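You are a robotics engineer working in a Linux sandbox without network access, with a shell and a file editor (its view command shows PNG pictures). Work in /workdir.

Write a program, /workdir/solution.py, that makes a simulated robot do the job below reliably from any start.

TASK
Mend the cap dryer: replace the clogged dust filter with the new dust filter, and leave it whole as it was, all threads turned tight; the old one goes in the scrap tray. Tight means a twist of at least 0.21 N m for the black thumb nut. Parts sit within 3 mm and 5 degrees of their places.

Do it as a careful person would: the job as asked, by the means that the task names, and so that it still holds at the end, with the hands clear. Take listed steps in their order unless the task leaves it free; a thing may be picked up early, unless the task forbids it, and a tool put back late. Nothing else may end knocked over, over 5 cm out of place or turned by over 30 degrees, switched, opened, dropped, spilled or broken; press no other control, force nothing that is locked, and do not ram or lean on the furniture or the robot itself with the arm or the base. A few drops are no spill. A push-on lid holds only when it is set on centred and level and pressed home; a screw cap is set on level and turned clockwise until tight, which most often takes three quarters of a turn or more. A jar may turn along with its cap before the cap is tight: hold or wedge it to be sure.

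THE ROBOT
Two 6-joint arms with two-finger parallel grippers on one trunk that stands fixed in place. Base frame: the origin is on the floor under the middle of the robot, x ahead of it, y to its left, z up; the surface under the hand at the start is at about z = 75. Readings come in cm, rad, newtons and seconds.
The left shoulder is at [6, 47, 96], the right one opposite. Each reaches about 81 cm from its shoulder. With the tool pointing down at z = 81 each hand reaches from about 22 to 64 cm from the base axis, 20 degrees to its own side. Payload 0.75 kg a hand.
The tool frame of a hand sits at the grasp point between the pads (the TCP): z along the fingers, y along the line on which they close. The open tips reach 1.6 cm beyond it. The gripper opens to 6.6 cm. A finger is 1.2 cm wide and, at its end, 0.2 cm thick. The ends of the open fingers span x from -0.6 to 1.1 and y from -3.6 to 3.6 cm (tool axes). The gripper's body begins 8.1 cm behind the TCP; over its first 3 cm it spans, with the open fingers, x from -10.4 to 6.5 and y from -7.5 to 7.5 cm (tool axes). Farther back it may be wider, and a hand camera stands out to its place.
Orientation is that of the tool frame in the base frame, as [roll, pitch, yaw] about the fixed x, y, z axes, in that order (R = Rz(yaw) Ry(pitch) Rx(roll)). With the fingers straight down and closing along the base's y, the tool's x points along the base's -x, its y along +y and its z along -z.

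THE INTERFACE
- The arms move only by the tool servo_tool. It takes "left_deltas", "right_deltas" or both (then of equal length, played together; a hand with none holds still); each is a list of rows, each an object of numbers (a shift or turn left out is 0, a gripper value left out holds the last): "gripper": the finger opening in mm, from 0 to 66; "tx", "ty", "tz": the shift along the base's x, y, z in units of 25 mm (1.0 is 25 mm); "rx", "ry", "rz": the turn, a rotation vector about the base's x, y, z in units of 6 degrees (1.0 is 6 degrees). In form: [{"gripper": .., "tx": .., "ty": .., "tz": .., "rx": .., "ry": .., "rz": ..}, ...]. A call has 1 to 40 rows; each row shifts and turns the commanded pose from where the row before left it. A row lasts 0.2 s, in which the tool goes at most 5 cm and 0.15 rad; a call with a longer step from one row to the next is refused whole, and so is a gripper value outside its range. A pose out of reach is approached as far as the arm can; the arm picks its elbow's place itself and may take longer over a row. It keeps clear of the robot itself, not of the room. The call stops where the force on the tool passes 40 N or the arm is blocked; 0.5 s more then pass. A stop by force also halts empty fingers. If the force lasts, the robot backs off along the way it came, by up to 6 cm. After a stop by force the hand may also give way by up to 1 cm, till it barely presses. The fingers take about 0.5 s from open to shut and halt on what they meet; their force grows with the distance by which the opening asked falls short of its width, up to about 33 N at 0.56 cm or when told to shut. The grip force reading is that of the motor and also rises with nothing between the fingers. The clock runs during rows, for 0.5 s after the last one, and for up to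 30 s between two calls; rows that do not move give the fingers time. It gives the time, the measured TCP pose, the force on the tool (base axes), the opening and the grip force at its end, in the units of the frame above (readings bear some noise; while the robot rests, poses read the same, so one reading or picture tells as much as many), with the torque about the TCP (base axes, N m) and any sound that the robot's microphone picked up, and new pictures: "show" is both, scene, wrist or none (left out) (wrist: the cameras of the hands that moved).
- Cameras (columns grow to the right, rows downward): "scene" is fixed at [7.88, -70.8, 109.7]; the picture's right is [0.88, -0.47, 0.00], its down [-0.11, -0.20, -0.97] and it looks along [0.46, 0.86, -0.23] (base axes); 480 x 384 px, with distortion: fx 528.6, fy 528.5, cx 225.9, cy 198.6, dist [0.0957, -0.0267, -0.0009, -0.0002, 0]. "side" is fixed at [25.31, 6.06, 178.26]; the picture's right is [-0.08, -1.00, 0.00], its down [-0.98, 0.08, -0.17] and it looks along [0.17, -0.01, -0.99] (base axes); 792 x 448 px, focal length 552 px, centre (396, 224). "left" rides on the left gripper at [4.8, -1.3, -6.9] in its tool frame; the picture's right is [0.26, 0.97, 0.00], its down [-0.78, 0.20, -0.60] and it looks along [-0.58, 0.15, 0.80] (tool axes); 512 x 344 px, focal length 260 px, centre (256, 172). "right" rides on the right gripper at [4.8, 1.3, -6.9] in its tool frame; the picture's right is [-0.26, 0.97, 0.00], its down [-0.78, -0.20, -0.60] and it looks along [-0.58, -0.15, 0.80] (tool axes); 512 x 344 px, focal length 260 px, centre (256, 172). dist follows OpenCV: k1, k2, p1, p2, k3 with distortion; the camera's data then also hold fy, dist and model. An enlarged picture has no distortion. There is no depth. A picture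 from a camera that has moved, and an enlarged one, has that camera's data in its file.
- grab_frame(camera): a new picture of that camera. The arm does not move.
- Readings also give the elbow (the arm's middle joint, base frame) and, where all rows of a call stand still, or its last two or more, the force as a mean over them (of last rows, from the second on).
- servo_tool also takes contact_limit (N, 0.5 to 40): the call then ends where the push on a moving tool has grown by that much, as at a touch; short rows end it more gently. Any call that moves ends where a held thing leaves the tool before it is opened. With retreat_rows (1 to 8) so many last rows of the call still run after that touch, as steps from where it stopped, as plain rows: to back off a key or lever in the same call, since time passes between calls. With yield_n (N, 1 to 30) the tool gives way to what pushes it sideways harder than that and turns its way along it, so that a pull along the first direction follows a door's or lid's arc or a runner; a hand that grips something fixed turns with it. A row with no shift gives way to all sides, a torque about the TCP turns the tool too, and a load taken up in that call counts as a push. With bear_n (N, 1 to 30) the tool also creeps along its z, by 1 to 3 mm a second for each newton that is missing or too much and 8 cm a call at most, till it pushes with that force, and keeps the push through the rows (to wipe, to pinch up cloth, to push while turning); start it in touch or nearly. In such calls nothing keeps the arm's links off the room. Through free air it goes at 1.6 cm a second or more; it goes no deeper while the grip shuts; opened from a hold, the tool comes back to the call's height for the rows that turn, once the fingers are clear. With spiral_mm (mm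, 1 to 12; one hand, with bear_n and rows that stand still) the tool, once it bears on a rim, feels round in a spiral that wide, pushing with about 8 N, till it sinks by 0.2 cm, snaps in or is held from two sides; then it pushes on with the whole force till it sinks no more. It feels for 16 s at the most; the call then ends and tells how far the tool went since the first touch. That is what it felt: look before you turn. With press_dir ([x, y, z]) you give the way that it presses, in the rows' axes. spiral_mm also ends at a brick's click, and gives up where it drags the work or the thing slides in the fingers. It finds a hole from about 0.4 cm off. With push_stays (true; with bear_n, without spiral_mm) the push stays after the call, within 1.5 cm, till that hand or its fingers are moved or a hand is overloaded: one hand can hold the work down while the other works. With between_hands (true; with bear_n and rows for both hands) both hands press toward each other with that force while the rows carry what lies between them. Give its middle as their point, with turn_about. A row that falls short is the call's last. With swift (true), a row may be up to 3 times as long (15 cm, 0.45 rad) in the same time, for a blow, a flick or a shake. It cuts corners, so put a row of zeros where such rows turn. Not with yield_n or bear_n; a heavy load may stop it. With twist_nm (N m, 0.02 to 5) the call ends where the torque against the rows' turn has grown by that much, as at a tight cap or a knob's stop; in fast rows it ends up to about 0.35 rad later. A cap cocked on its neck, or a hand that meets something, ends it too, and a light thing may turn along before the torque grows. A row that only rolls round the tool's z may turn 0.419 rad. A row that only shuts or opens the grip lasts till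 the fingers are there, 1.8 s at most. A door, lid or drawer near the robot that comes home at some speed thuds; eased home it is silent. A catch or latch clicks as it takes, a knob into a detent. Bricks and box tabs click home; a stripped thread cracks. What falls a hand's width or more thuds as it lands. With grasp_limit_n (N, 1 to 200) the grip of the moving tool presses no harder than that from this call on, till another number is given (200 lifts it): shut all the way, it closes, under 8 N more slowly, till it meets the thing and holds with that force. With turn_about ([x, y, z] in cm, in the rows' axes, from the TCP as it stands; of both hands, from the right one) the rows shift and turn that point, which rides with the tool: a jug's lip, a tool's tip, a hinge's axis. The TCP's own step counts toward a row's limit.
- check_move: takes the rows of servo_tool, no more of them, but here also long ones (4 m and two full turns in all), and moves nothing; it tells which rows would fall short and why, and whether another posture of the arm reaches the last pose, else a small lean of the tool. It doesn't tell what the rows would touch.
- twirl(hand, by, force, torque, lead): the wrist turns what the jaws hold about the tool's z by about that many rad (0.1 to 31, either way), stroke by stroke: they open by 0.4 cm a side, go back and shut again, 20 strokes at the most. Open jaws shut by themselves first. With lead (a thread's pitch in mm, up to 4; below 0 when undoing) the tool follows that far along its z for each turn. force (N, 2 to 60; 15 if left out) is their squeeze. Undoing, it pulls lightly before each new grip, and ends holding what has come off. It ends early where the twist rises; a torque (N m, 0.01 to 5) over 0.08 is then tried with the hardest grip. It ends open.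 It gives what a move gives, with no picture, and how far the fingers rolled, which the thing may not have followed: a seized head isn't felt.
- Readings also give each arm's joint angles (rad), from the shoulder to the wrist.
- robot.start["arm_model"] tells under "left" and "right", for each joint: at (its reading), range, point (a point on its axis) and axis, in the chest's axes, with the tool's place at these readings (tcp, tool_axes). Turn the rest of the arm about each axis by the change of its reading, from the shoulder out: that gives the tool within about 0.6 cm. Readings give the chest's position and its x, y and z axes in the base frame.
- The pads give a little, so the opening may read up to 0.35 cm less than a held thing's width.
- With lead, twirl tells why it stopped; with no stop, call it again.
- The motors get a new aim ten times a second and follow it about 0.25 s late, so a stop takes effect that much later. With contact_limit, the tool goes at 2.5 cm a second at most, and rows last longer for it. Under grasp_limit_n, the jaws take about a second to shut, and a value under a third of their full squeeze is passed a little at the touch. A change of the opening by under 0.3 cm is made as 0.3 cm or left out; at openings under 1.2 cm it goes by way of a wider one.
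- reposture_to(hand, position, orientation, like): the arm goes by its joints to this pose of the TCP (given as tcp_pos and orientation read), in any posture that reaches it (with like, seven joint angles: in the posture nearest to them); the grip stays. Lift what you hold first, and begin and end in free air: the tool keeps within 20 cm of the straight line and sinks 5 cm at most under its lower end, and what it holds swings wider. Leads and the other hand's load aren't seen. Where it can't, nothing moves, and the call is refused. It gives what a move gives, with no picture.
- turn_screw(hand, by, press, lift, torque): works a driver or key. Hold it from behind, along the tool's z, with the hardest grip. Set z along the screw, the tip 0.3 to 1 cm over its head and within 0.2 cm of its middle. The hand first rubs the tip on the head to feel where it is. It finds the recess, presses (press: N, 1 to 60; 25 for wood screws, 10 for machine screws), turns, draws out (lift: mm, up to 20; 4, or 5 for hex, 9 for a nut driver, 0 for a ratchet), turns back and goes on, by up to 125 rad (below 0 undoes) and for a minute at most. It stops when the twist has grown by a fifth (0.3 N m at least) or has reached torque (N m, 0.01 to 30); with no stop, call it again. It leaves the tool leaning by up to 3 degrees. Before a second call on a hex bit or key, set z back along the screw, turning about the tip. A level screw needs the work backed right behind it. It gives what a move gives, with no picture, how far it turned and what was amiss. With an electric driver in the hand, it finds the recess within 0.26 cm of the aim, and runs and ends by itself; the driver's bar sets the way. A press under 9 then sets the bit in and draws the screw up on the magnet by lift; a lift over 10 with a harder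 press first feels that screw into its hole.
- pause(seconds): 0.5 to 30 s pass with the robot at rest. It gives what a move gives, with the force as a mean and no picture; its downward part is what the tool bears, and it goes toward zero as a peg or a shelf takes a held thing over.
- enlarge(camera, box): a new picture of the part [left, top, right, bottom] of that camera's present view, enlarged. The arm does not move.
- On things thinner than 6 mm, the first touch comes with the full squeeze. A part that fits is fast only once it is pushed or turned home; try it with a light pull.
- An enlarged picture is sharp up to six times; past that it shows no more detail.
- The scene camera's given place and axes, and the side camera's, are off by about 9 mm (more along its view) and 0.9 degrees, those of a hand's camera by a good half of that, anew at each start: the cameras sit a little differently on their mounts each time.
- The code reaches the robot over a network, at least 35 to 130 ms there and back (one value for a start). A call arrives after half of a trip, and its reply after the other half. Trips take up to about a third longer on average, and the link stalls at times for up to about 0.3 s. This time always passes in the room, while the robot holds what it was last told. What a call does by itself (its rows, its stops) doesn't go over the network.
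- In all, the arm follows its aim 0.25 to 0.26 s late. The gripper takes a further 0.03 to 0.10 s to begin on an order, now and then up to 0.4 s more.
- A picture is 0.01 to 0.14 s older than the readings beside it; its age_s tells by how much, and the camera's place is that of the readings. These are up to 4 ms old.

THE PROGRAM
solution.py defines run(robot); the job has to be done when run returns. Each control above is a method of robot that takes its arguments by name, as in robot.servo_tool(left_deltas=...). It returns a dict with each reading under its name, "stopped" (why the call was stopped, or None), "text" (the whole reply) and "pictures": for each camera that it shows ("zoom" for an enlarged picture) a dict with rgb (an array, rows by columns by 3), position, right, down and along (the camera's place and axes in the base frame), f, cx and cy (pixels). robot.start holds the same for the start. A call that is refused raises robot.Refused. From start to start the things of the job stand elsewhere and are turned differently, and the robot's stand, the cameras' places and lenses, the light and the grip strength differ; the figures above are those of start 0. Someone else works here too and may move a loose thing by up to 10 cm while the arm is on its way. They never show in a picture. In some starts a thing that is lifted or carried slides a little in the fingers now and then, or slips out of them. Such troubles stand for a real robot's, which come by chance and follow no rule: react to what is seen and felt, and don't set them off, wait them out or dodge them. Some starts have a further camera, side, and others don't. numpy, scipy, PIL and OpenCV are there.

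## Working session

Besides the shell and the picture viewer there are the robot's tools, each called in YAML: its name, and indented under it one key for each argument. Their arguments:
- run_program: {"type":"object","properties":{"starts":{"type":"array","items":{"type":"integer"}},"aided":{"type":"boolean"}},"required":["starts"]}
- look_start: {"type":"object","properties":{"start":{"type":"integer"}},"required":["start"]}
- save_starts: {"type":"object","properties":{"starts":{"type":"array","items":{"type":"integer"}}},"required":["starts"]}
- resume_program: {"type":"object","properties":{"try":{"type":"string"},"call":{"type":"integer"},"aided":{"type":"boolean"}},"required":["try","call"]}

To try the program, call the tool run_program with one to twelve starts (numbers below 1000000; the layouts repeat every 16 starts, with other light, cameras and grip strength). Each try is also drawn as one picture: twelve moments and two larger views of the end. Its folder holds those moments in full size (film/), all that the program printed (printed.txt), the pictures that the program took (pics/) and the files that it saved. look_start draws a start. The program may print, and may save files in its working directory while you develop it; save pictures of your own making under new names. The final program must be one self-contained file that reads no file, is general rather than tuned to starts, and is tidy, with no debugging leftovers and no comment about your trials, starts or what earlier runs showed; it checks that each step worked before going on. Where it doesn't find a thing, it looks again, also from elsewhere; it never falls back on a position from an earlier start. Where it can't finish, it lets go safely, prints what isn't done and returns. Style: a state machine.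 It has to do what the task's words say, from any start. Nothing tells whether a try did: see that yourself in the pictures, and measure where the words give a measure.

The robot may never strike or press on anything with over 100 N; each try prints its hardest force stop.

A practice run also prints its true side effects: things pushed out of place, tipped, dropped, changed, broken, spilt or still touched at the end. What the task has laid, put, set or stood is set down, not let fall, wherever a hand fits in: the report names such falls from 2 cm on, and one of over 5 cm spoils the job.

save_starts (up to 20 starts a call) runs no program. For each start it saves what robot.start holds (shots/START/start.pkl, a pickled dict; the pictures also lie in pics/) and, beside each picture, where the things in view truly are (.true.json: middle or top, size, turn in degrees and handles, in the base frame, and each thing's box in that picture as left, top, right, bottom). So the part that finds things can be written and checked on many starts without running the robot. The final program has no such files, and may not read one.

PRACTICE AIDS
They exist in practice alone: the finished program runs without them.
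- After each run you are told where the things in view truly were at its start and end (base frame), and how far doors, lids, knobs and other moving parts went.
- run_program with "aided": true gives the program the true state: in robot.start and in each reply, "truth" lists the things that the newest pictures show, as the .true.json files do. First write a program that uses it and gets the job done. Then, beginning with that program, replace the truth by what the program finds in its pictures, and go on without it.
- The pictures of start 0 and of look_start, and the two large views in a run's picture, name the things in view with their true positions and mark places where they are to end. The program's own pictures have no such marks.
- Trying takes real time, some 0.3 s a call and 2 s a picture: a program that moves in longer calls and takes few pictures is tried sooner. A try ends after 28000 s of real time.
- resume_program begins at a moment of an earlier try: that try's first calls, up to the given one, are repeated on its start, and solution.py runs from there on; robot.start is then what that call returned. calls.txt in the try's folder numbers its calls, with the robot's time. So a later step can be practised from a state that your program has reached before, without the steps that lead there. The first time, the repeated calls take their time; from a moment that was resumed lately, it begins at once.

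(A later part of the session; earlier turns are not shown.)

```bash
cd /workdir && sed -n 1,400p src/j_job.py
```

```text
# ---------------------------------------------------------------- the job

TIGHT = 0.21        # N m, as the task asks
TIGHT_AIM = 0.36    # well above that, as the reading isn't exact
PATIENCE = 20       # how many troubles are put up with
LOOKOUTS = ((40, 16), (45, -8), (34, 26), (48, -18), (48, 12), (32, 0))
# the looks for a lost part: how far from its last place in x and y, from what height, and within what radius
SEARCHES = [(0.0, 0.0, 24.0, 11.0), (0.0, 0.0, 30.0, 14.0), (0.0, 0.0, 38.0, 28.0)] + [
    (far * math.cos(a), far * math.sin(a), 26.0, 12.0) for far, count in ((14, 6), (28, 12)) for a in around(count)]


class State(enum.Enum):
    """Each state is run by the method of Job with its name, which gives the next state."""

    (SURVEY, CHOOSE, UNSCREW, DRAW_OFF, LOOK_ROUND, PLAN, MAKE_ROOM, APPROACH, GRASP, LIFT, CARRY, SET_DOWN, PEEK,
     SEAT, RELEASE, SCREW, HAUL_BACK, TIGHTEN, RECOVER, BACK_OFF, SEARCH, GIVE_UP, FINISH, END) = range(24)


def teal_spots(view):
    """Pixels in the middle of the view's teal patches, the largest first."""
    mask = ((view.tones[..., 1] < -2.0) & (view.tones[..., 2] < -0.8)).astype(np.uint8)
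    _, _, stats, middles = cv2.connectedComponentsWithStats(mask)
    areas = stats[1:, cv2.CC_STAT_AREA]
    return [middles[1 + k] + 0.5 for k in np.argsort(-areas)[:4] if areas[k] > 60]


def is_red(warmth, purple):
    return (warmth > 2.0) & (purple > 0.9)


def is_wood(warmth, purple):
    return (warmth - 2 * purple > 0.5) & (purple < 0.5)


def levelled(T, z=BOARD_TOP):
    return upright(T[0, 3], T[1, 3], z, yaw_of(T))


class Job:
    def __init__(self, robot):
        self.robot, self.arms = robot, [Arm(robot, "left"), Arm(robot, "right")]
        self.belief = Belief(self.arms)
        self.bench = bench = Bench(self.belief)
        self.planner = Planner(bench, self.arms)
        outer = [bench.cage, *bench.nuts, bench.hood, bench.guard, bench.charcoal]
        self.steps = ([(part, Site.BOARD) for part in outer] + [(bench.clogged, Site.TRAY)]
                      + [(part, Site.DRYER) for part in [bench.fresh] + outer[::-1]])
        self.state, self.troubles, self.last_trouble, self.stops = State.SURVEY, 0, "", 0
        self.arm = self.arms[1]
        self.hold = self.site = self.taker = self.target = self.stroke = self.anchor = self.droop = self.home = None
        self.creep, self.hauls = np.eye(4), 0   # how the strokes have moved the dryer from its home

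    def run(self):
        while self.state is not State.END:
            try:
                self.state = getattr(self, self.state.name.lower())()
            except (Trouble, self.robot.Refused) as trouble:
                self.note(trouble)
                self.state = State.RECOVER
            if self.troubles >= PATIENCE and self.state in (State.RECOVER, State.PLAN):
                self.state = State.GIVE_UP

    def note(self, trouble):
        self.troubles, self.last_trouble = self.troubles + 1, str(trouble)

    @property
    def part(self):
        return self.steps[0][0]

    # ------------------------------------------------------------ moving about

    def travel(self, goal, opening=None):
        arm, holding = self.arm, self.steps and self.part.site is Site.HAND
        load = (self.part, self.hold) if holding else ()
        for T in self.planner.route(arm, goal, max(arm.opening, opening or 0), *load):
            way = arm.miss(T)
            if holding and -way[2] > max(2.0, norm(way[:2])):
                arm.descend(T)
            else:
                arm.go(T, 2.0 if holding else 3.0, opening)

    def rest(self):
        self.travel(shift(28, 42 * self.arm.side, BOARD_TOP + 34) @ pointing_down(math.pi, 0.1))

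    def use(self, arm):
        if self.arm is not arm:
            self.rest()
        self.arm = arm

    def look_from_above(self, point, height, used, either_arm=False):
        if either_arm and point[1] * self.arm.side < -13:
            self.use(self.arms[self.arm is self.arms[0]])
        used.append(self.planner.viewpoint(self.arm, np.array([point[0], point[1], BOARD_TOP]), height, used))
        self.travel(used[-1], WIDE_OPEN)
        if not self.arm.calibrated:
            self.arm.calibrate()
        return self.arm.look()

    # ------------------------------------------------------------ seeing

    def sight_dryer(self, view, radius=0.0, turns=(0.0,), but=None, insist=False):
        """Gives how many edge samples of the dryer showed. With insist, it has to show unless it is mostly hidden."""
        solids, others = self.bench.dryer_model(but)
        if self.part.site is Site.HAND:
            others.append(Placed(self.part.solids, self.arm.T @ self.hold))
        seen = self.belief.sight(self.arm, view, solids, others, radius, turns)
        if insist and not seen and len(view.outline(Placed(solids, self.bench.dryer), others)) > 1.3 * GOOD_VIEW:
            raise Trouble("the dryer isn't where it was")
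        return seen

    def find_dryer(self, view):
        """Find the dryer for the first time, by its base and by the teal knob of its cage."""
        bench, fits = self.bench, []
        solids = [BASE] + [Placed(part.solids, part.seat) for part in (bench.cage, bench.hood, *bench.nuts)]
        knob = bench.cage.seat[2, 3] + bench.cage.top - 0.5
        starts = scan(view, [BASE], shift(*view.on_level(AIM_PIXEL, BOARD_TOP)), 22.0, HALF_ROUND, keep=5)
        for pixel in teal_spots(view):
            guess = shift(*view.on_level(pixel, BOARD_TOP + knob)[:2], BOARD_TOP)
            starts += [nudged(start, np.r_[0, 0, 0, np.cross(UP, twist_between(start, guess)[:3]) / knob])
                       for start in scan(view, [BASE], guess, 3.5, HALF_ROUND, keep=3)]
        for start in starts:
            spread = self.belief.spread_at(self.arm, start[:3, 3]) + spread_of(0.6, 0.6, 0.2, 0.01, 0.01, 0.05)
            near = locate(view, solids, start, spread_of(0.3, 0.3, 0.4, 0.04, 0.04, 0.05))[0]
            fits.append(fit_edges(view, solids, near.T, levelled(near.T), spread))
        best = max(fits, key=lambda fit: fit.merit, default=None)
        if best and best.holds(0.5, 120):
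            self.belief.dryer = levelled(best.T)
            if not self.belief.take_in(self.arm, view, solids, (), best.T):
                self.belief.dryer = None

    def find_loose(self, view, part, guess, radius):
        """The fit of a part that lies within radius of guess, or None."""
        bench = self.bench
        spread = spread_of(0.5, 0.5, 0.35, 0.03, 0.03, 0.1)
        fits = [fit for fit in locate(view, part.solids, guess, spread, bench.screens(part), radius, part.turns)
                if bench.could_lie(part, fit.T)]
        if fits and part is self.part and fits[0].holds(0.3, 12) and not fits[0].holds(0.8):
            fits[0] = self.try_tilts(view, fits[0])
        share, merit = (0.5, 0.0) if radius < 5 else (0.62, 13.0)
        return next((fit for fit in fits if fit.holds(share) and fit.merit > merit), None)

    def try_tilts(self, view, fit):
        """A clearly better fit of the part as leaning on something, or else the fit as it is."""
        part, middle = self.part, shift(z=self.part.hull[0].top / 2)
        starts = shift(z=0.3) @ fit.T @ middle @ spin("z", around(6)) @ spin("y", 0.35) @ spin("z", -around(6))
        spread, screens = spread_of(0.4, 0.4, 0.3, 0.12, 0.12, 0.1), self.bench.screens(part)
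        best = max((locate(view, part.solids, T, spread, screens)[0] for T in starts @ inv(middle)),
                   key=lambda fit: fit.merit)
        return best if best.holds(0.75, 25) and best.merit > 1.3 * fit.merit and tilt_of(best.T) > TILTED else fit

    def find_on_seat(self, view, part, rises=(0.0,)):
        """Whether the view shows the part on or over its seat. If it doesn't sit right there, it counts as astray."""
        seat, spread = self.bench.dryer @ part.seat, spread_of(0.3, 0.3, 0.3, 0.04, 0.04, 0.05)
        fit = max((locate(view, part.solids, shift(z=rise) @ seat, spread, self.bench.screens(part), 0.8)[0]
                   for rise in rises), key=lambda fit: fit.merit)
        off = twist_between(seat, fit.T)
        if not fit.holds(0.5) or fit.merit < 9 or off[2] < -0.7:
            return False
        right = norm(off[:2]) < part.leeway and abs(off[2]) < 0.35 and norm(off[3:5]) < 0.08
        part.site, part.pose = Site.DRYER if right or part.threaded else Site.ASTRAY, fit.T
        return True

    def find_bulky_parts(self, view):
        """Bring the places of the waiting hood and cage up to date. Gives those of them that the view shows."""
        found = []
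        for part in (self.bench.hood, self.bench.cage):
            for radius in (1.5, 11.0) if part.site is Site.BOARD and part is not self.part else ():
                fit = self.find_loose(view, part, levelled(part.pose), radius)
                if fit and fit.holds(0.5, 60):
                    part.pose = fit.T
                    found.append(part)
                    break
        return found

    def hood_offset(self, view):
        """How far the hood stands beside the middle of the base, as far as the view shows it."""
        bench, hood = self.bench, self.bench.hood
        seen = self.sight_dryer(view, 1.5, but=hood)
        spread = spread_of(0.15, 0.15, 0.1, 0.01, 0.01, 0.02)
        fit = fit_edges(view, hood.solids, bench.pose_of(hood), bench.pose_of(hood), spread, bench.screens(hood))
        return np.clip((inv(bench.dryer) @ fit.T if seen and fit.holds(0.5, 60) else hood.seat)[:2, 3], -0.2, 0.2)

    def find_tray(self, views, guess, radius):
        others = [Placed(part.hull, self.bench.pose_of(part)) for part in self.bench.standing()]
        if self.part.site is Site.HAND:
            others.append(Placed(self.part.hull, self.arm.T @ self.hold))
        tray, cover = find_patch(views, is_red, TRAY[0].half[:2], levelled(guess, BOARD_TOP + 2), radius,
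                                 wrap(HALF_ROUND[:9], math.pi / 2), others)
        if cover > 0.4:
            self.bench.tray = levelled(tray)
        return cover > 0.4

    def find_board(self, views):
        things = [Placed([BASE], self.bench.dryer), Placed(Cage.hull, self.bench.pose_of(self.bench.cage))]
        board, cover = find_patch(views, is_wood, BOARD_HALF, shift(42, 5, BOARD_TOP), 18.0,
                                  span(-0.12, 0.12, 0.02), things)
        return board if cover > 0.3 else None

    def tray_has_moved(self, view, distance):
        before = self.bench.tray
        if not self.find_tray([view], before, 12.0):
            self.arm.go(self.planner.above(self.arm, self.arm.T, 14.0, self.arm.opening), 1.5)
            if not self.find_tray([self.arm.look()], before, 16.0):
                raise Trouble("the tray isn't where it was")
            return True
        return norm((self.bench.tray - before)[:2, 3]) > distance

    def observe(self, radius, view=None):
        """Look at the part where it lies. Gives how far it is from where it was thought to be."""
        part, before, view = self.part, self.bench.pose_of(self.part), view or self.arm.look()
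        if part.site is Site.DRYER:
            found = self.sight_dryer(view, radius)
        else:
            found = self.find_loose(view, part, levelled(before) if part.site is Site.BOARD else before, radius)
            if found:
                part.pose, part.site = found.T, Site.ASTRAY if tilt_of(found.T) > TILTED else part.site
        if not found:
            raise Trouble("the %s isn't where it was" % part.name)
        moved = twist_between(before, self.bench.pose_of(part))
        return norm(moved[:3]) + 8 * abs(moved[5])

    def inspect_hold(self):
        """Look at how the part sits in the fingers, and give the view."""
        arm, part, view = self.arm, self.part, self.arm.look()
        if abs(arm.opening - part.width) > 0.45:
            raise Trouble("the %s isn't in the fingers" % part.name)
        held, across = arm.T @ self.hold, arm.T[:3, 1]
        swing = np.r_[np.cross(across, held[:3, 3] - apply(arm.T, PADS)), across]
        spread = spread_of(0.25, 0.25, 0.25, 0.02, 0.02, 0.06) + np.outer(swing, swing) * 0.12 ** 2
        best = locate(view, part.solids, held, spread, radius=0.8)[0]
        for angle in (0.15, -0.15, 0.3, -0.3, 0.5, -0.5):
            if best.share < 0.6:
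                swung = arm.T @ shift(*PADS) @ spin("y", angle) @ shift(*-PADS) @ self.hold
                best = max(best, locate(view, part.solids, swung, spread, radius=0.8)[0], key=lambda fit: fit.merit)
        if not best.holds(0.4, 15):
            raise Trouble("the %s can't be made out in the fingers" % part.name)
        self.hold = inv(arm.T) @ best.T
        return view

    # ------------------------------------------------------------ states: taking stock

    def survey(self):
        """Look about till both hands have seen the dryer, and the board, the tray and the new filter are found."""
        bench, views, used, sighted = self.bench, {}, {arm: [] for arm in self.arms}, set()
        for arm in self.arms:
            arm.go(self.planner.raised(arm, arm.T, BOARD_TOP + 30)[1], 2.0)
        for k, point in enumerate(LOOKOUTS * 2):
            self.use(self.arms[k % 2])
            for _ in range(2):
                aim = point if bench.dryer is None or self.arm in sighted else bench.dryer[:2, 3]
                view = self.look_from_above(aim, 38.0, used[self.arm])
                views[view] = self.arm
                if bench.dryer is None:
                    self.find_dryer(view)
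                if bench.dryer is not None and self.sight_dryer(view, 3.0) and self.arm.calibrated:
                    sighted.add(self.arm)
            for view, arm in views.items():
                arm.place_view(view)
            if len(sighted) == 2 and self.take_stock(views):
                return State.CHOOSE
        self.last_trouble = "the dryer, the new filter or the tray can't be found"
        return State.GIVE_UP

    def take_stock(self, views):
        bench, board = self.bench, self.find_board(views)
        if board is None or not self.find_tray(views, board, 34.0):
            return False
        fits = list(filter(None, (self.find_loose(view, bench.fresh, board, 32.0) for view in views)))
        if fits:
            bench.fresh.pose = max(fits, key=lambda fit: fit.merit).T
            bench.board, bench.fresh.site = board, Site.BOARD
        return bool(fits)

    def choose(self):
        part, site = self.steps[0]
        on_stud = isinstance(part, Nut) and part.site is Site.DRYER
        if part.site is site and (not on_stud or part.tight):
            self.steps, self.hauls = self.steps[1:], 0
            return State.CHOOSE if self.steps else State.FINISH
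        if on_stud:
            return State.SCREW if site is Site.DRYER else State.UNSCREW
        return State.LOOK_ROUND

    def look_round(self):
        """See to the hood: the close views don't show it, and it is tall enough to be in the gripper's way."""
        hood, used = self.bench.hood, []
        if hood.site is Site.BOARD and self.part is not hood:
            for height in (34.0, 38.0):
                view = self.look_from_above(hood.pose[:2, 3], height, used, either_arm=True)
                self.sight_dryer(view, 3.0)
                if hood in self.find_bulky_parts(view):
                    break
        elif self.steps[0] == (self.bench.cage, Site.DRYER):
            offs = [self.hood_offset(self.look_from_above(self.bench.dryer[:2, 3], 31.0, used)) for _ in range(2)]
            # the cage has play in the hood and the hood on its studs, so the cage is aimed between the two middles
            hood.seat[:2, 3] = np.mean(offs, axis=0)
            self.bench.cage.seat[:2, 3] = 0.35 * hood.seat[:2, 3]
        return State.PLAN

    # ------------------------------------------------------------ states: moving a part

    def plan(self):
        cage = self.bench.cage
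        cost, arm, self.hold, self.site, self.taker = self.planner.transfer(*self.steps[0], self.arm)
        if cost >= (CROWDED if cage.site is Site.BOARD and not cage.shifted and self.part is not cage else np.inf):
            return State.MAKE_ROOM
        self.use(arm)
        return State.APPROACH

    def make_room(self):
        """Have the bulkiest of the waiting parts put further aside."""
        waiting = [part for part in self.bench.standing(self.part) if part.site is Site.BOARD and not part.shifted]
        if not waiting:
            raise Trouble("no arm can move the %s" % self.part.name)
        part = max(waiting, key=lambda part: part.bulk)
        part.site, part.shifted = Site.ASTRAY, True
        self.steps.insert(0, (part, Site.BOARD))
        return State.PLAN

    def grasp_pose(self, rise=0.0):
        return shift(z=rise) @ self.bench.pose_of(self.part) @ inv(self.hold)

    def approach(self):
        part, arm = self.part, self.arm
        over = part.top - part.grip + 1.5
        self.travel(self.planner.above(arm, self.grasp_pose(), over + 3.0, part.gape), part.gape)
        if self.observe(3.5) > 2.0:
            return State.PLAN
        arm.go(self.planner.above(arm, self.grasp_pose(), over, part.gape), 1.0)
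        return State.GRASP if self.observe(2.0) < 1.0 else State.PLAN

    def grasp(self):
        part, arm, bench = self.part, self.arm, self.bench
        arm.align(self.grasp_pose(part.top - part.grip + 1.0), 0.25, 2)
        arm.descend(self.grasp_pose(0.2))
        if self.observe(1.0) > 0.6:
            raise Trouble("the %s has moved" % part.name)
        arm.align(self.grasp_pose(), 0.1, 3)
        before = arm.T
        arm.grip(0.0)
        if abs(arm.opening - part.width) > 0.35:
            raise Trouble("the fingers missed the %s" % part.name)
        self.hold = inv(before) @ bench.pose_of(part)
        return State.LIFT

    def lift(self):
        part, arm, bench = self.part, self.arm, self.bench
        start, site, part.pose = arm.T, part.site, bench.pose_of(part)
        part.site = Site.HAND
        if not arm.pull(shift(z=0.8) @ start, 4):
            arm.feel_slack()
            arm.go(start, 0.5)
            part.site = site
            raise Trouble("the %s doesn't come off" % part.name)
        arm.go(shift(z=bench.lift_from(part, part.pose, site)) @ start, 0.5)
        if site is Site.DRYER:
            self.belief.loosen(0.15, 0.02)
        self.inspect_hold()
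        return State.CARRY

    def carry(self):
        part, arm, planner = self.part, self.arm, self.planner
        places = planner.places(part, self.site, self.taker)
        cost, self.target = planner.placing(arm, part, self.hold, self.site, *places)
        if not np.isfinite(cost):
            if self.site is Site.BOARD:
                raise Trouble("there is no place for the %s" % part.name)
            self.site = Site.BOARD
            return State.CARRY
        if self.site is Site.DRYER:
            self.target = inv(self.bench.dryer) @ self.target
            return State.PEEK
        self.bench.bad_spots.append(self.target)   # till the part stands there
        self.travel(shift(z=self.bench.lift_from(part, self.target, self.site)) @ self.target @ inv(self.hold))
        return State.SET_DOWN

    def set_down(self):
        part, arm = self.part, self.arm
        view = self.inspect_hold()
        if self.site is Site.TRAY and self.tray_has_moved(view, 1.0):
            return State.CARRY
        arm.descend(shift(z=0.7) @ self.target @ inv(self.hold))
        if self.site is Site.TRAY and self.tray_has_moved(self.inspect_hold(), 1.7):
            raise Trouble("the tray has moved")
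        arm.press_down(3.0)
        if (arm.T @ self.hold)[2, 3] > self.target[2, 3] + 0.7:
            raise Trouble("something is under the %s" % part.name)
        self.bench.bad_spots.pop()
        return State.RELEASE

    def peek(self):
        """Sight the dryer beside the held part, from further places till enough of it has shown."""
        seen, used = 0, []
        while len(used) < 3 and seen < GOOD_VIEW:
            used.append(self.planner.peek(self.arm, self.part, self.hold, self.bench.dryer @ self.target, used))
            self.travel(used[-1])
            seen += self.sight_dryer(self.inspect_hold(), 2.5)
        if not seen:
            raise Trouble("the dryer can't be made out")
        return State.SEAT
```

```bash
cd /workdir && sed -n 400,790p src/j_job.py
```

```text
        return State.SEAT

    def seat(self):
        part, arm, bench = self.part, self.arm, self.bench
        inward = unit((arm.chain.shoulder - (bench.dryer @ part.seat)[:3, 3]) * (1, 1, 0))

        def at(height):
            return bench.dryer @ shift(z=height - part.seat[2, 3]) @ self.target @ inv(self.hold)

        def guide():
            return apply(self.hold, part.guide * UP)

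        def off():
            return apply(inv(bench.dryer @ part.seat) @ arm.T, guide()) - part.guide * UP

        def seen_off():
            self.belief.loosen(0.15, 0.015)
            self.sight_dryer(self.inspect_hold(), insist=True)
            return off()

        def seated(within):
            if norm(off()[:2]) > 0.7:
                raise Trouble("the %s has slid off its seat" % part.name)
            return off()[2] < within

        arm.go(at(part.clear), 1.0)
        arm.align(at(part.clear), 0.15, 2)
        arm.descend(at(part.entry + 0.7))
        self.sight_dryer(self.inspect_hold(), insist=True)
        arm.align(at(part.entry + 0.4), 0.2, 2)
        arm.steer(shift(*part.drift * inward) @ at(part.entry), guide(), 0.06)
        arm.press_down(3.0)
        self.belief.loosen(0.1, 0.01)
        sunk = min(0.5 * (part.entry - part.seat[2, 3]), 0.8)
        if isinstance(part, Nut):   # its height tells too little: it is on its stud if it sinks or can't slide
            before = seen_off()
            arm.press_down(4.0, spiral_mm=4)
            moved = seen_off() - before
            if moved[2] > -0.2 and norm(moved[:2]) > 0.3:
                raise Trouble("the %s slides about on its stud" % part.name)
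        elif not seated(sunk):
            arm.press_down(4.0, spiral_mm=4)
        if not seated(0.3):
            arm.press_down(3.0)
        if not seated(sunk):
            raise Trouble("the %s doesn't find its seat" % part.name)
        for _ in range(3 if part is bench.cage else 0):   # its pin has play in the hood
            if norm(seen_off()[:2]) < 0.07:
                break
            arm.steer(at(part.entry), guide(), 0.05, 3)
        return State.RELEASE

    def let_go(self):
        arm, part = self.arm, self.part
        arm.grip(part.gape)
        arm.go(shift(z=part.top - part.grip + 1.0) @ arm.T, 0.5)

    def release(self):
        part, arm = self.part, self.arm
        part.site, part.pose = self.site, arm.T @ self.hold
        self.let_go()
        arm.go(self.planner.above(arm, arm.T, 2.0, part.gape), 1.5)
        view = arm.look()
        if part.site is not Site.DRYER:
            self.observe(1.5, view)
            if part.site is Site.TRAY:
                self.find_tray([view], self.bench.tray, 12.0)
                part.site = self.bench.site_at(part.pose)
        elif not (self.sight_dryer(view, 1.5, but=part) and self.find_on_seat(view, part)):
            raise Trouble("the %s doesn't show on its seat" % part.name)
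        elif part.site is Site.ASTRAY:
            part.leeway += 0.03
            self.note("the %s doesn't sit right" % part.name)
        return State.CHOOSE

    # ------------------------------------------------------------ states: the nuts

    def stroke_pose(self, roll=0.0, rise=0.0):
        """The tool round the nut, rolled from mid-stroke and raised by so much."""
        return shift(z=rise) @ self.bench.pose_of(self.part) @ self.stroke @ spin("z", roll)

    def straddle(self):
        """Bring the open fingers round the nut."""
        arm, self.stroke = self.planner.strokes(self.part, self.arm)
        self.use(arm)
        self.travel(self.planner.above(arm, self.stroke_pose(), 4.0, NUT_GAPE), NUT_GAPE)
        self.observe(3.0)
        arm.go(self.planner.above(arm, self.stroke_pose(), 1.8, NUT_GAPE), 1.0)
        self.observe(1.0)
        arm.align(self.stroke_pose(rise=1.3), 0.2, 2)
        arm.descend(self.stroke_pose(rise=0.2))
        self.part.wound, self.stops, self.anchor, self.droop = False, 0, None, 0.2
        self.home = self.bench.dryer @ inv(self.creep)

    def see_nut(self):
        """Look where the strokes have left the dryer, and how high the nut stands on its stud."""
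        nut, bench, view = self.part, self.bench, self.arm.look()
        self.belief.loosen(0.2, 0.02)
        seen = self.sight_dryer(view, 1.2, but=nut)
        spread = spread_of(0.12, 0.12, 0.15, 0.01, 0.01, 0.01)
        fit = locate(view, nut.solids, bench.pose_of(nut), spread, bench.screens(nut))[0]
        if not (seen and fit.holds(0.4, 15)):
            raise Trouble("the %s doesn't show on its stud" % nut.name)
        nut.seen_at((inv(bench.dryer) @ fit.T)[2, 3])
        self.creep = inv(self.home) @ bench.dryer

    def centre_on_nut(self, roll, play=0.0):
        """Stand round the nut, and give that pose. Within play the hand keeps to its first place.

        The strokes draw the nut onto the hand's axis, so a hand that always followed would walk off with the dryer.
        """
        for _ in range(2):
            self.see_nut()
            tool = self.stroke_pose(roll)
            self.anchor = self.stroke_pose() if self.anchor is None else self.anchor
            back = (self.anchor - self.stroke_pose())[:2, 3]
            tool = shift(*back * min(1.0, play / max(norm(back), 0.01))) @ tool
            miss = self.arm.miss(tool)
            if not play or norm(miss[:3]) > 0.3 or norm(miss[3:]) > 0.05:
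                self.arm.align(tool, 0.1, 3)
            if norm(miss[3:]) < 0.2:
                break
        return tool

    def wind(self, sweep, count=4, force=LIGHT_GRIP, play=0.4, keep_hold=False):
        """Give the nut some strokes, clockwise if sweep is positive. Gives whether they all ran."""
        nut, tool = self.part, self.centre_on_nut(-sweep / 2, play)
        aim = shift(z=self.droop - 0.25 * keep_hold) @ tool
        stopped = self.arm.strokes(aim, count, sweep, NUT_GAPE, force, keep_hold)
        nut.wound, self.stops = True, self.stops + 1 if stopped else 0
        if self.stops > 2:
            raise Trouble(stopped)
        if stopped:
            self.arm.grip(NUT_GAPE)
        if sweep < 0 or not stopped:   # in doubt the nut counts as looser
            nut.turns_out -= count * sweep / SWEEP / 8
        if not (stopped or keep_hold):
            self.droop = np.clip(self.droop + 0.5 * self.arm.miss(tool)[2], -0.2, 0.6)
        return not stopped

    def leave_nut(self):
        self.see_nut()
        self.arm.align(self.stroke_pose(), 0.2, 1)
        self.arm.go(self.stroke_pose(rise=1.5), 0.5)

    def way_home(self):
        return ((self.home - self.bench.dryer) @ self.part.seat)[:3, 3] * (1, 1, 0)

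    def has_crept(self):
        """Whether the nut's end of the dryer is far from home, while the nut is fit to draw it by."""
        nut = self.part
        holds = nut.turns_out > 0.5 and (nut.turns_out < 4.0 or nut.rise < 0.28)
        return norm(self.way_home()) > 2.0 and holds and self.hauls < 3

    def haul_back(self):
        nut, arm = self.part, self.arm
        self.hauls += 1
        for _ in range(4):
            tool, way = self.centre_on_nut(0.0), self.way_home()
            # a little upwards, as a dryer that is pressed down takes its board along
            goal = shift(*unit(way) * min(norm(way) - 0.3, 1.6) + 0.5 * UP) @ tool
            if norm(way) < 1.1 or not np.isfinite(arm.chain.strain(arm.chain.solve(goal))):
                break
            arm.grip(0.0, 2 * LIGHT_GRIP)
            start = arm.T
            arm.pull(goal, 3)
            arm.feel_slack()
            arm.go(shift(z=(start - arm.T)[2, 3]) @ arm.T, 0.5)
            arm.grip(NUT_GAPE)
            self.belief.dragged(nut.seat[0, 3], (arm.T - start)[:3, 3] * (1, 1, 0))
        self.leave_nut()
        return State.CHOOSE

    def unscrew(self):
        nut = self.part
        self.straddle()
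        if nut.rise < 0.1 or nut.tight:
            self.wind(-SWEEP / 2, 3, FIRM_GRIP, 0.0)
        nut.tight, start = False, nut.turns_out
        while nut.turns_out < Nut.thread_turns - (0.9 if nut.rise > 0.35 else -2.0):
            if nut.turns_out > start + 3 and nut.rise < 0.12:
                nut.turns_out, nut.tight = 0.0, True
                raise Trouble("the %s doesn't turn" % nut.name)
            self.wind(-SWEEP)
            if self.has_crept():
                return State.HAUL_BACK
        return State.DRAW_OFF

    def draw_off(self):
        """One more stroke, and a try to lift the nut: once it is loose, a new grip could knock it off its stud."""
        nut, arm, bench = self.part, self.arm, self.bench
        if nut.turns_out > Nut.thread_turns + 5:
            nut.turns_out = Nut.thread_turns - 1.0
            raise Trouble("the %s doesn't come off" % nut.name)
        if not self.wind(-SWEEP, 1, play=0.3, keep_hold=True):
            return State.DRAW_OFF
        if arm.miss(self.stroke_pose(-SWEEP / 2))[2] < -0.45:   # it would slip out of so high a grip
            return self.swing_back()
        arm.grip(0.0, 2 * LIGHT_GRIP)
        if abs(arm.opening - nut.width) > 0.45:
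            raise Trouble("the fingers missed the %s" % nut.name)
        start, self.hold = arm.T, inv(arm.T) @ bench.pose_of(nut)
        if not self.comes_off():
            return self.swing_back()
        nut.lies_at(Site.HAND, bench.pose_of(nut))
        self.site, self.taker = Site.BOARD, arm
        arm.grip(0.0)
        arm.go(shift(z=bench.lift_from(nut, nut.pose, Site.DRYER)) @ start, 0.5)
        self.inspect_hold()
        return State.CARRY

    def swing_back(self):
        self.arm.play([STILL] + [self.arm.roll(SWEEP / 2)] * 2, NUT_GAPE)
        return State.DRAW_OFF

    def comes_off(self):
        """Lift the held nut a little. If it is caught on its stud, lower it again."""
        arm, start = self.arm, self.arm.T
        self.belief.loosen(0.2, 0.02)
        for rise in (1.2, 2.3):
            arm.pull(shift(z=rise) @ start, 2)
            if self.dryer_hangs():
                arm.feel_slack()
                arm.go(start, 0.5)
                return False
        return True

    def dryer_hangs(self):
        """Whether the lifted nut has taken its end of the dryer along."""
        nut, dryer, view = self.part, self.bench.dryer, self.arm.look()
        solids, others = self.bench.dryer_model(but=nut)
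        others = [other for other in others if other.solids is not nut.solids]
        others.append(Placed(nut.solids, self.arm.T @ self.hold))
        far, rise = -math.copysign(BASE.half[0], nut.seat[0, 3]), (others[-1].T - dryer @ nut.seat)[2, 3]
        spread = self.belief.prediction(self.arm)[1] + spread_of(0.3, 0.3, 0.1, 0.01, 0.01, 0.03)
        tilts = spin("y", np.array([0.0, 0.5, 0.9]) * rise / (far - nut.seat[0, 3]))
        fit = max((locate(view, solids, T, spread, others)[0] for T in dryer @ shift(far) @ tilts @ shift(-far)),
                  key=lambda fit: fit.merit)
        if not fit.holds(0.4) or self.arm.force[2] < -10.0:
            return self.arm.force[2] < -7.0
        return ((fit.T - dryer) @ nut.seat)[2, 3] > 0.45 * rise

    def screw(self):
        nut = self.part
        self.straddle()
        if not nut.threaded:
            nut.threaded = True
            for count in (1, 3):
                self.wind(SWEEP, count, play=0.0)
        while nut.turns_out > 0.5:
            if nut.rise > Nut.pitch * nut.turns_out + 0.35:
                return self.start_nut_anew()
            if self.has_crept():
                return State.HAUL_BACK
            if not self.wind(SWEEP) and nut.turns_out < 1:
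                break
        return State.TIGHTEN

    def start_nut_anew(self):
        nut = self.part
        self.note("the %s doesn't run down its stud" % nut.name)
        nut.turns_out, nut.tight = min(nut.rise / Nut.pitch, Nut.thread_turns) - 1.0, True
        self.steps.insert(0, (nut, Site.BOARD))
        self.leave_nut()
        return State.CHOOSE

    def wrench(self):
        """Grip the nut hard and turn it in small steps till it is tight.

        Gives the highest twist of the first steps: in the later ones, the leaning fingers strain against the stud.
        """
        arm = self.arm
        self.centre_on_nut(-SWEEP / 2)
        arm.play([arm.roll(0.06)] * 2)
        friction, twists = max(arm.twist, 0.03), [0.0]
        arm.grip(0.0)
        while len(twists) < 14 and twists[-1] < TIGHT_AIM and arm.opening > Nut.width - 0.15:
            if arm.play([arm.roll(0.05)]):
                break
            twists.append(arm.twist - friction)
        arm.grip(NUT_GAPE)
        return max(twists[:9])

    def tighten(self):
        """Wrench the nut till it has twice proved tight; strokes on a tight nut would drag the dryer along."""
        nut, twists, before = self.part, [0.0], self.bench.dryer
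        for _ in range(16):
            twists.append(self.wrench())
            if sorted(twists)[-2] > TIGHT + 0.07 or abs(twist_between(before, self.bench.dryer)[5]) > 0.12:
                break
            if twists[-1] < 0.08 and nut.rise > 0.25:
                self.wind(SWEEP)
        self.see_nut()
        if nut.rise > 0.35:
            return self.start_nut_anew()
        self.leave_nut()
        if max(twists) < TIGHT + 0.03:
            raise Trouble("the %s isn't tight yet" % nut.name)
        nut.tight = True
        return State.CHOOSE

    # ------------------------------------------------------------ states: when something has gone wrong

    def recover(self):
        part, arm = self.part, self.arm
        if self.bench.board is None:
            return State.SURVEY
        if part.site is Site.HAND:
            part.pose = arm.T @ self.hold
            if abs(arm.opening - part.width) < 0.45:
                return State.BACK_OFF
            part.site = Site.ASTRAY
        arm.grip(max(arm.opening, part.gape))
        arm.move(self.planner.above(arm, arm.T, part.top - part.grip + 2.0, part.gape), 0.5)
        return State.SEARCH

    def back_off(self):
        """Raise the held part for another try. Now and then it is put on the board first, to be gripped anew."""
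        part, arm, bench, start = self.part, self.arm, self.bench, self.arm.T
        off = (part.pose - bench.dryer @ part.seat)[:3, 3]
        if isinstance(part, Nut) and norm(off[:2]) < 1.5 and off[2] < 1.0 and not self.comes_off():
            self.site = Site.DRYER
            return State.RELEASE
        rise = bench.lift_from(part, part.pose, Site.DRYER) if norm(off[:2]) < 1.5 else 1.5
        arm.go(shift(z=min(rise, max(1.0, BOARD_TOP + part.clear - part.pose[2, 3]))) @ start, 0.5)
        if self.troubles % 3 == 0:
            self.site = Site.BOARD
        self.inspect_hold()
        return State.CARRY

    def search(self):
        part, bench, used = self.part, self.bench, []
        last = bench.pose_of(part)
        for k, (x, y, height, radius) in enumerate(SEARCHES):
            spot = shift(x, y) @ last
            if bench.margin_at(spot[:3, 3]) < -4.0:
                continue
            height = max(height, last[2, 3] - BOARD_TOP + part.top + 14)
            view = self.look_from_above(spot[:2, 3], height, used if k < 3 else [], either_arm=True)
            seen = self.sight_dryer(view, 11.0, Hood.turns, but=part)
            self.find_bulky_parts(view)
            if seen and part.site in (Site.DRYER, Site.ASTRAY) and self.find_on_seat(view, part, (0.0, 1.5)):
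                return State.CHOOSE
            for level in () if part.threaded and k < 2 else (BOARD_TOP, BOARD_TOP + BASE_TOP):
                fit = self.find_loose(view, part, levelled(spot, level), radius)
                if fit:
                    self.find_tray([view], bench.tray, 12.0)
                    part.lies_at(bench.site_at(fit.T), fit.T)
                    return State.CHOOSE
        self.last_trouble = "the %s can't be found" % part.name
        return State.GIVE_UP

    def give_up(self):
        left = ["%s to the %s" % (part.name, site.name.lower()) for part, site in self.steps]
        print("Stopped, because %s. Not done: %s." % (self.last_trouble, "; ".join(left)))
        try:
            if self.part.site is Site.HAND:
                self.site, self.taker = Site.BOARD, self.arm
                self.carry()
                self.arm.descend(shift(z=0.8) @ self.target @ inv(self.hold))
        except (Trouble, self.robot.Refused):
            pass
        try:
            if self.part.site is Site.HAND:
                for _ in range(3):
                    self.arm.press_down(2.0)
                self.part.site, self.part.pose = Site.ASTRAY, self.arm.T @ self.hold
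            self.let_go()
            self.rest()
        except (Trouble, self.robot.Refused):
            pass
        return State.END

    def finish(self):
        print("The new dust filter is in, the dryer is whole with both nuts tight, and the old filter is in the tray.")
        try:
            self.rest()
        except (Trouble, self.robot.Refused):
            pass
        return State.END


def run(robot):
    Job(robot).run()
```

```bash
cd /workdir && cat src/f_arm.py src/h_parts.py
```

```text
# ---------------------------------------------------------------- one arm

# how far each joint's command has to lead it before it moves, backwards and forwards
FRICTION_BAND = np.array([[-0.002, -0.017, -0.004, -0.002, -0.003, -0.002], [0.002, 0.009, 0.004, 0.002, 0.003, 0.002]])
ARM_STIFFNESS = np.array([15000.0, 15000.0, 20000.0])   # of the first three joints, in N cm a rad
WIDE_OPEN = 6.6
LIGHT_GRIP, FIRM_GRIP = 8.0, 40.0


def lead_for(change, ramp):
    """The lead that moves each joint by that change; a change under ramp gets only its share."""
    return np.minimum(np.abs(change) / ramp, 1) * np.where(change < 0, *FRICTION_BAND)


def row_of(twist, opening):
    steps = np.r_[twist[:3] / 2.5, np.degrees(twist[3:]) / 6]
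    row = dict(zip(("tx", "ty", "tz", "rx", "ry", "rz"), map(float, steps)))
    if opening is not None:
        row["gripper"] = float(np.clip(10 * opening, 0, 66))
    return row


def pieces(twist):
    """The twist in steps that are short enough for a row; a mere roll may be longer."""
    count = math.ceil(max(norm(twist[:3]) / 4.5, norm(twist[3:]) / (0.145 if twist[:3].any() else 0.41), 1.0))
    return [twist / count] * count


class Arm:
    """Moves the tool to true poses: the readings are corrected by the estimated joint offsets."""

    def __init__(self, robot, name):
        self.robot, self.name, self.side = robot, name, 1 if name == "left" else -1
        self.chain = Chain(robot.start["arm_model"][name], np.array(robot.start["chest position"], float))
        self.lens, self.mount, self.calibrated = robot.start["pictures"][name], nominal_mount(self.side), False
        self.body = body_points(self.side)
        self.offsets, self.slack, self.travel = np.zeros((3, 6))
        self.q = np.array(robot.start[name + "_joint angles"], float)[MOVING]
        self.take_readings(robot.start)

    def take_readings(self, reply):
        def read(name):
            return np.array(reply[self.name + "_" + name], float)

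        self.reading = pose(read("tcp_pos"), Rotation.from_euler("xyz", read("orientation")).as_matrix())
        q = read("joint angles")[MOVING]
        self.jacobian = self.chain.jacobian(q)
        q += np.clip(self.joint_step(twist_between(self.chain.forward(q), self.reading)), -0.005, 0.005)
        self.travel = self.travel + np.abs(q - self.q)
        self.q, self.opening = q, float(read("gripper_width"))
        self.force, self.twist = read("contact_force"), -float(read("moment") @ self.reading[:3, 2])

    def joint_step(self, twist):
        return np.linalg.lstsq(self.jacobian, twist, rcond=1e-4)[0]

    def jacobian_at(self, point):
        """How a point of the tool frame moves with the joints."""
        J = self.jacobian.copy()
        J[:3] -= skew(self.reading[:3, :3] @ point) @ J[3:]
        return J

    @property
    def posture(self):
        return self.q + self.offsets

    @property
    def T(self):
        return self.chain.forward(self.posture)

    def miss(self, T):
        return twist_between(self.T, T)

    def play(self, twists, opening=None, **options):
        """Run rows, keeping track of how far each joint's command lies beyond it. Gives why they stopped."""
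        openings = opening if isinstance(opening, list) else [opening] * len(twists)
        steps = [(piece, gap) for twist, gap in zip(twists, openings) for piece in pieces(twist)]
        for k in range(0, len(steps), 40):
            part, before, command = steps[k:k + 40], self.q, self.reading
            rows = [row_of(twist, gap) for twist, gap in part]
            reply = self.robot.servo_tool(**{self.name + "_deltas": rows}, **options)
            self.take_readings(reply)
            if reply["stopped"]:
                self.slack = np.zeros(6)
                return reply["stopped"]
            for twist, _ in part:
                command = nudged(command, twist)
            moved = self.q - before
            slack = self.slack + self.joint_step(twist_between(self.reading, command))
            self.slack = np.where(np.abs(moved) > 0.03, lead_for(moved, 0.03), np.clip(slack, *FRICTION_BAND))
        return None

    def move(self, T, step=3.0, opening=None):
        """One move to the true pose T in rows of at most step, allowing for the joints' friction."""
        goal = self.chain.solve(T)
        if norm(twist_between(self.chain.forward(goal), T)[:3]) > 0.1:
            raise Trouble("a pose is out of the %s arm's reach" % self.name)
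        change = goal - self.posture
        poses = self.chain.path(self.posture, goal, step)
        first = twist_between(poses[0], self.chain.forward(self.q + self.slack))
        last = twist_between(poses[-1], self.chain.forward(self.q + change + lead_for(change, 0.003)))
        poses = [nudged(P, first + (last - first) * k / (len(poses) - 1)) for k, P in enumerate(poses)]
        return self.play([twist_between(P, Q) for P, Q in zip(poses, poses[1:])], opening)

    def go(self, T, step=3.0, opening=None):
        stopped = self.move(T, step, opening)
        if stopped:
            raise Trouble(stopped)

    def descend(self, T):
        """Go down slowly in short legs, so that the soft joints keep the push on anything in the way low."""
        for leg in [*self.chain.path(self.posture, self.chain.solve(T), 2.6)[1:-1], T]:
            self.go(leg, 0.5)
            if self.force[2] > (7.0 if self.miss(leg)[2] < -1.2 else 15.0):
                raise Trouble("something is under the %s hand" % self.name)

    def align(self, T, within, tries=6):
        for _ in range(tries):
            miss = self.miss(T)
            if norm(miss[:2]) < within and abs(miss[2]) < 0.12 and norm(miss[3:]) < 0.015:
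                break
            self.go(T, 0.5)

    def steer(self, T, point, within, tries=5):
        """Bring a point of the tool frame over its place at T, by the turret and the wrist: they stick least."""
        light, weights = [0, 3, 4, 5], np.array([1.0, 1.0, 0.0, 3.0, 3.0, 8.0])
        for _ in range(tries):
            miss = twist_between(self.T @ shift(*point), T @ shift(*point))
            if norm(miss[:2]) < within and abs(miss[5]) < 0.012:
                break
            J, change = self.jacobian_at(point), np.zeros(6)
            change[light] = np.linalg.lstsq(weights[:, None] * J[:, light], 0.85 * weights * miss, rcond=None)[0]
            self.go(self.chain.forward(self.posture + change), 0.5)

    def pull(self, T, tries):
        """Draw towards T, a little harder with each try. Gives whether the tool came along."""
        way = unit(self.miss(T)[:3])
        for _ in range(tries):
            self.go(T, 0.5)
            if self.miss(T)[:3] @ way < 0.45:
                return True
        return False

    def press_down(self, force, **options):
        """Sink until the tool bears on something."""
        for _ in range(1 if options else 12):
            height = self.T[2, 3]
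            self.play([STILL] * 8, bear_n=force, press_dir=[0, 0, -1], **options)
            self.slack = np.zeros(6)
            if height - self.T[2, 3] < 0.12:
                break

    def grip(self, opening, force=FIRM_GRIP):
        return self.play([STILL], opening, grasp_limit_n=force)

    def roll(self, angle, T=None):
        return np.r_[0, 0, 0, angle * (self.reading if T is None else T)[:3, 2]]

    def feel_slack(self):
        """Under a load the commands lead by more than friction; the motors' torques tell by how much."""
        self.slack[:3] = -self.force @ self.jacobian_at(-self.chain.hand * UP)[:3, :3] / ARM_STIFFNESS

    def strokes(self, T, count, sweep, gape, force, keep_hold=False):
        """With the joints aimed at T and no further: shut, roll by sweep, open and roll back, count times."""
        aim, k = self.chain.solve(T) - self.offsets, math.ceil(abs(sweep) / 0.4)
        out, back = ([STILL] + [self.roll(a / k, self.chain.forward(aim))] * k + [STILL] for a in (sweep, -sweep))
        self.feel_slack()
        rows = [self.jacobian @ (aim - self.q - self.slack), STILL] + (out + back) * count
        openings = [gape] * 2 + ([0.0] * len(out) + [gape] * len(back)) * count
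        return self.play(rows[:-len(back)] if keep_hold else rows, openings, grasp_limit_n=force)

    def picture(self):
        self.play([STILL])
        return self.robot.grab_frame(camera=self.name)["pictures"][self.name]

    def camera_at(self, T, opening):
        return Camera(self.lens, T @ self.mount, [finger_screen(T, opening)])

    def look(self):
        view = View(self.picture(), None)
        view.taken_at = self.q, self.opening
        self.place_view(view)
        return view

    def place_view(self, view):
        """Give the view the camera's pose by what is now known of the offsets."""
        q, opening = view.taken_at
        T = self.chain.forward(q + self.offsets)
        view.T, view.screens = T @ self.mount, [finger_screen(T, opening)]

    def calibrate(self):
        """Find how the camera sits, from the fingers at two openings."""
        shots = []
        for opening in (3.0, WIDE_OPEN):
            self.grip(opening)
            shots.append((self.picture(), self.opening))
        fit = fit_mount(shots, nominal_mount(self.side))
        self.mount, self.calibrated = fit.T, fit.holds(0.6)
# ---------------------------------------------------------------- the dryer's parts, and what stands round them

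HEADINGS = around(24)
HALF_ROUND = around(36)[:18]   # the base and the hood look the same turned half round

PLATFORM = (17.3, 83.7)   # x and z of the front edge of the robot's own stand
BOARD_TOP = 75.8
BOARD_HALF = np.array([17.5, 32.0])
TRAY = [Box(6.25, 6.25, 0.0, 2.5)]
TRAY_FLOOR = 0.4
TILTED = 0.12   # a part that tilts more leans on something

STUD_X = 8.2
BASE_TOP = 5.5
BASE = Box(10.5, 5.75, 0.25, BASE_TOP, 0.7)
POST = Cylinder(0.37, 5.5, 11.5, drawn="")
STUDS = {x: Cylinder(0.3, 5.5, 7.0, x, "st") for x in (-STUD_X, STUD_X)}


class Site(enum.Enum):
    DRYER, BOARD, TRAY, HAND, ASTRAY = range(5)


class Part:
    """A part that is gripped across an upright round handle, width wide, at the height grip above its foot.

    Coming down to its seat, its foot is free of the dryer down to clear and meets a pin or a hole at entry.
    On the board it takes up about the radius bulk.
    yaw_cost is that of seating it turned to another of the HEADINGS than it came with.
    """

    round, yaw_cost = True, 0.5
    turns = (0.0,)   # at which to look for it when it may have been moved
    leeway = 0.3     # how far beside its seat it may seem to sit
    drift = 0.15     # as it begins to press, the soft arm slides the part twice so far away from its shoulder
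    guide = 0.0      # the height above its foot of the hole or pin that finds the seat
    threaded = False
    shifted = False  # whether it has had to make room

    def __init__(self, name, seat_x, seat_z):
        self.name, self.seat = name, shift(seat_x, 0.0, seat_z)
        self.site, self.pose = Site.DRYER, None

    @property
    def gape(self):
        return self.width + 1.6

    def lies_at(self, site, T):
        """The part is off the dryer."""
        self.site, self.pose = site, T


class Disc(Part):
    width, entry, clear, bulk = 2.08, 11.5, 13.0, 4.5

    def __init__(self, name, seat_z, thickness, inner):
        super().__init__(name, 0.0, seat_z)
        self.grip, self.top = thickness + 0.85, thickness + 1.3
        self.hull = [Cylinder(3.585, 0.0, thickness), Cylinder(1.1, thickness, self.top, drawn="ts")]
        self.solids = self.hull + [Ring(inner, thickness), Ring(0.44, self.top)]


class Hood(Part):
    round, yaw_cost, turns = False, math.inf, wrap(HALF_ROUND, math.pi)
    width, grip, top, entry, clear, bulk = 3.45, 11.2, 13.5, 7.2, 13.0, 7.0
    hull = [Cylinder(4.17, 0.0, 7.0), Cylinder(1.8, 7.0, 12.7, drawn="sb"), Cylinder(1.55, 12.7, 13.5, drawn="t"),
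            Box(9.68, 1.5, 0.0, 0.5, top_only=True)]
    solids = hull + [Ring(1.38, 13.5), Ring(0.37, 0.5, STUD_X), Ring(0.37, 0.5, -STUD_X)]


class Cage(Part):
    yaw_cost, turns, leeway = np.tile((1.5, math.inf), 12), np.radians([0, -7.5, 7.5, 15]), 0.14
    width, grip, top, entry, clear, bulk, guide = 2.01, 6.8, 7.8, 15.2, 20.3, 8.5, 4.5
    hull = [Cylinder(7.7, 0.0, 2.5), Cylinder(6.3, 2.5, 4.6), Cylinder(4.2, 4.6, 5.95), Cylinder(1.04, 5.95, 7.75)]
    solids = [Ring(7.68, 0.6), Ring(7.23, 0.6), Cylinder(2.18, 5.5, 5.97, drawn="t"), hull[-1],
              Ribs(12, zip((7.4, 7.22, 6.67, 5.8, 4.64, 3.25, 1.69), (0.55, 1.74, 2.87, 3.88, 4.73, 5.38, 5.78)), 0.26)]


class Nut(Part):
    yaw_cost, drift = 0.0, 0.25
    width, grip, top, entry, clear, bulk = 2.5, 1.0, 1.4, 7.2, 9.5, 2.5
    hull = [Cylinder(1.37, 0.35, 1.4)]
    solids = hull + [Ring(0.33, 1.4)]
    tight_z, pitch, thread_turns = 6.0, 0.1, 6.2

    def __init__(self, name, seat_x):
        super().__init__(name, seat_x, self.tight_z)
        self.threaded = self.tight = True
        self.turns_out, self.height_error, self.wound = 0.0, 0.0, False

    @property
    def rise(self):
        """How far it stands above its tight place."""
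        return self.seat[2, 3] - self.tight_z

    def seen_at(self, z):
        """Take in a measured height. Till the nut is wound, that only tells the error of the view."""
        if not self.wound:
            self.height_error = z - self.seat[2, 3]
        self.seat = shift(self.seat[0, 3], 0.0, self.tight_z + np.clip(z - self.height_error - self.tight_z, 0.0, 0.7))

    def lies_at(self, site, T):
        super().lies_at(site, T)
        self.threaded, self.tight, self.turns_out = False, False, self.thread_turns
        self.seat = shift(self.seat[0, 3], 0.0, self.tight_z + self.pitch * self.thread_turns)


class Bench:
    """Where everything is."""

    def __init__(self, belief):
        self.belief, self.board, self.tray = belief, None, None
        self.bad_spots = []   # where a part couldn't be set down
        self.cage, self.hood = Cage("dome cage", 0.0, 13.4), Hood("air hood", 0.0, 5.5)
        self.nuts = [Nut("first thumb nut", -STUD_X), Nut("second thumb nut", STUD_X)]
        self.guard, self.charcoal = Disc("filter guard", 10.0, 0.4, 3.25), Disc("charcoal filter", 8.0, 0.7, 3.36)
        self.clogged, self.fresh = Disc("clogged dust filter", 5.5, 1.2, 3.36), Disc("new dust filter", 5.5, 1.2, 3.36)
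        self.fresh.site = None
        self.parts = [self.cage, *self.nuts, self.hood, self.guard, self.charcoal, self.clogged, self.fresh]

    @property
    def dryer(self):
        return self.belief.dryer

    def pose_of(self, part):
        return self.dryer @ part.seat if part.site is Site.DRYER else part.pose

    def site_at(self, T):
        """Where a loose part at the pose T is."""
        if T[2, 3] > BOARD_TOP + 4 or tilt_of(T) > TILTED:
            return Site.ASTRAY
        return Site.TRAY if np.abs(apply(inv(self.tray), T[:3, 3])[:2]).max() < 3.2 else Site.BOARD

    def lift_from(self, part, T, site):
        """How far the part has to rise from the pose T to be free."""
        if site is Site.DRYER or (site is Site.ASTRAY and T[2, 3] > BOARD_TOP + 4):
            return max(2.5, self.dryer[2, 3] + part.clear - T[2, 3])
        return 5.0 if site is Site.TRAY or tilt_of(T) > TILTED else 2.5

    def could_lie(self, part, T):
        """Whether the part could lie at the pose T: over the dryer, on a free place of the board or under the cage."""
        if T[2, 3] > BOARD_TOP + 4:
            return (np.abs(apply(inv(self.dryer), T[:3, 3])[:2]) < BASE.half[:2] + 1.0).all()
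        if isinstance(part, Nut) and self.cage.site is Site.BOARD and 2.5 < norm((T - self.cage.pose)[:2, 3]) < 7.0:
            return True
        room = min(thing.distance(T[:3, 3] + 0.3 * UP) for thing in self.obstacles(part, tray=False))
        return room > 0.8 * part.hull[0].radius

    def standing(self, but=None):
        return [part for part in self.parts if part.site not in (None, Site.HAND) and part is not but]

    def screens(self, but=None):
        """What may hide a thing from a camera."""
        return [Placed([BASE], self.dryer)] + [Placed(p.solids, self.pose_of(p)) for p in self.standing(but)]

    def dryer_model(self, but=None):
        """The solids by which the dryer is known in a picture, and the things that only hide it."""
        outer = [p for p in (self.cage, self.hood, *self.nuts) if p.site is Site.DRYER and p is not but]
        studs = [STUDS[nut.seat[0, 3]] for nut in self.nuts if nut.site is not Site.DRYER]
        return ([BASE, *studs] + [Placed(p.solids, p.seat) for p in outer],
                [Placed(p.solids, self.pose_of(p)) for p in self.standing() if p not in outer])

    def obstacles(self, but=None, tray=True):
        things = [Placed([BASE, POST, *STUDS.values()], self.dryer)]
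        things += [Placed(part.hull, self.pose_of(part)) for part in self.standing(but)]
        return things + ([Placed(TRAY, self.tray)] if tray else [])

    def surroundings(self, points):
        """The distance from each point to the robot's platform, and to where boxes or a leaflet may stand."""
        x, y, z = np.moveaxis(apply(inv(self.board), points), -1, 0)
        return np.minimum.reduce([corner_distance(points[..., 0] - PLATFORM[0], points[..., 2] - PLATFORM[1]),
                                  corner_distance(BOARD_HALF[1] + 2.0 - np.abs(y), z - 10.6),
                                  corner_distance(BOARD_HALF[0] + 3.5 + 0.25 * z - x, z - 26.0)])

    def room_at(self, points, but=None, tray=True):
        """The distance from each point to the nearest thing."""
        if self.board is None:
            return points[..., 2] - (BOARD_TOP + 23.0)
        return np.minimum.reduce([points[..., 2] - BOARD_TOP, self.surroundings(points)]
                                 + [thing.distance(points) for thing in self.obstacles(but, tray)])

    def margin_at(self, points):
        """How far each point lies within the board's edge."""
        return (BOARD_HALF - np.abs(apply(inv(self.board), points)[..., :2])).min(axis=-1)
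```

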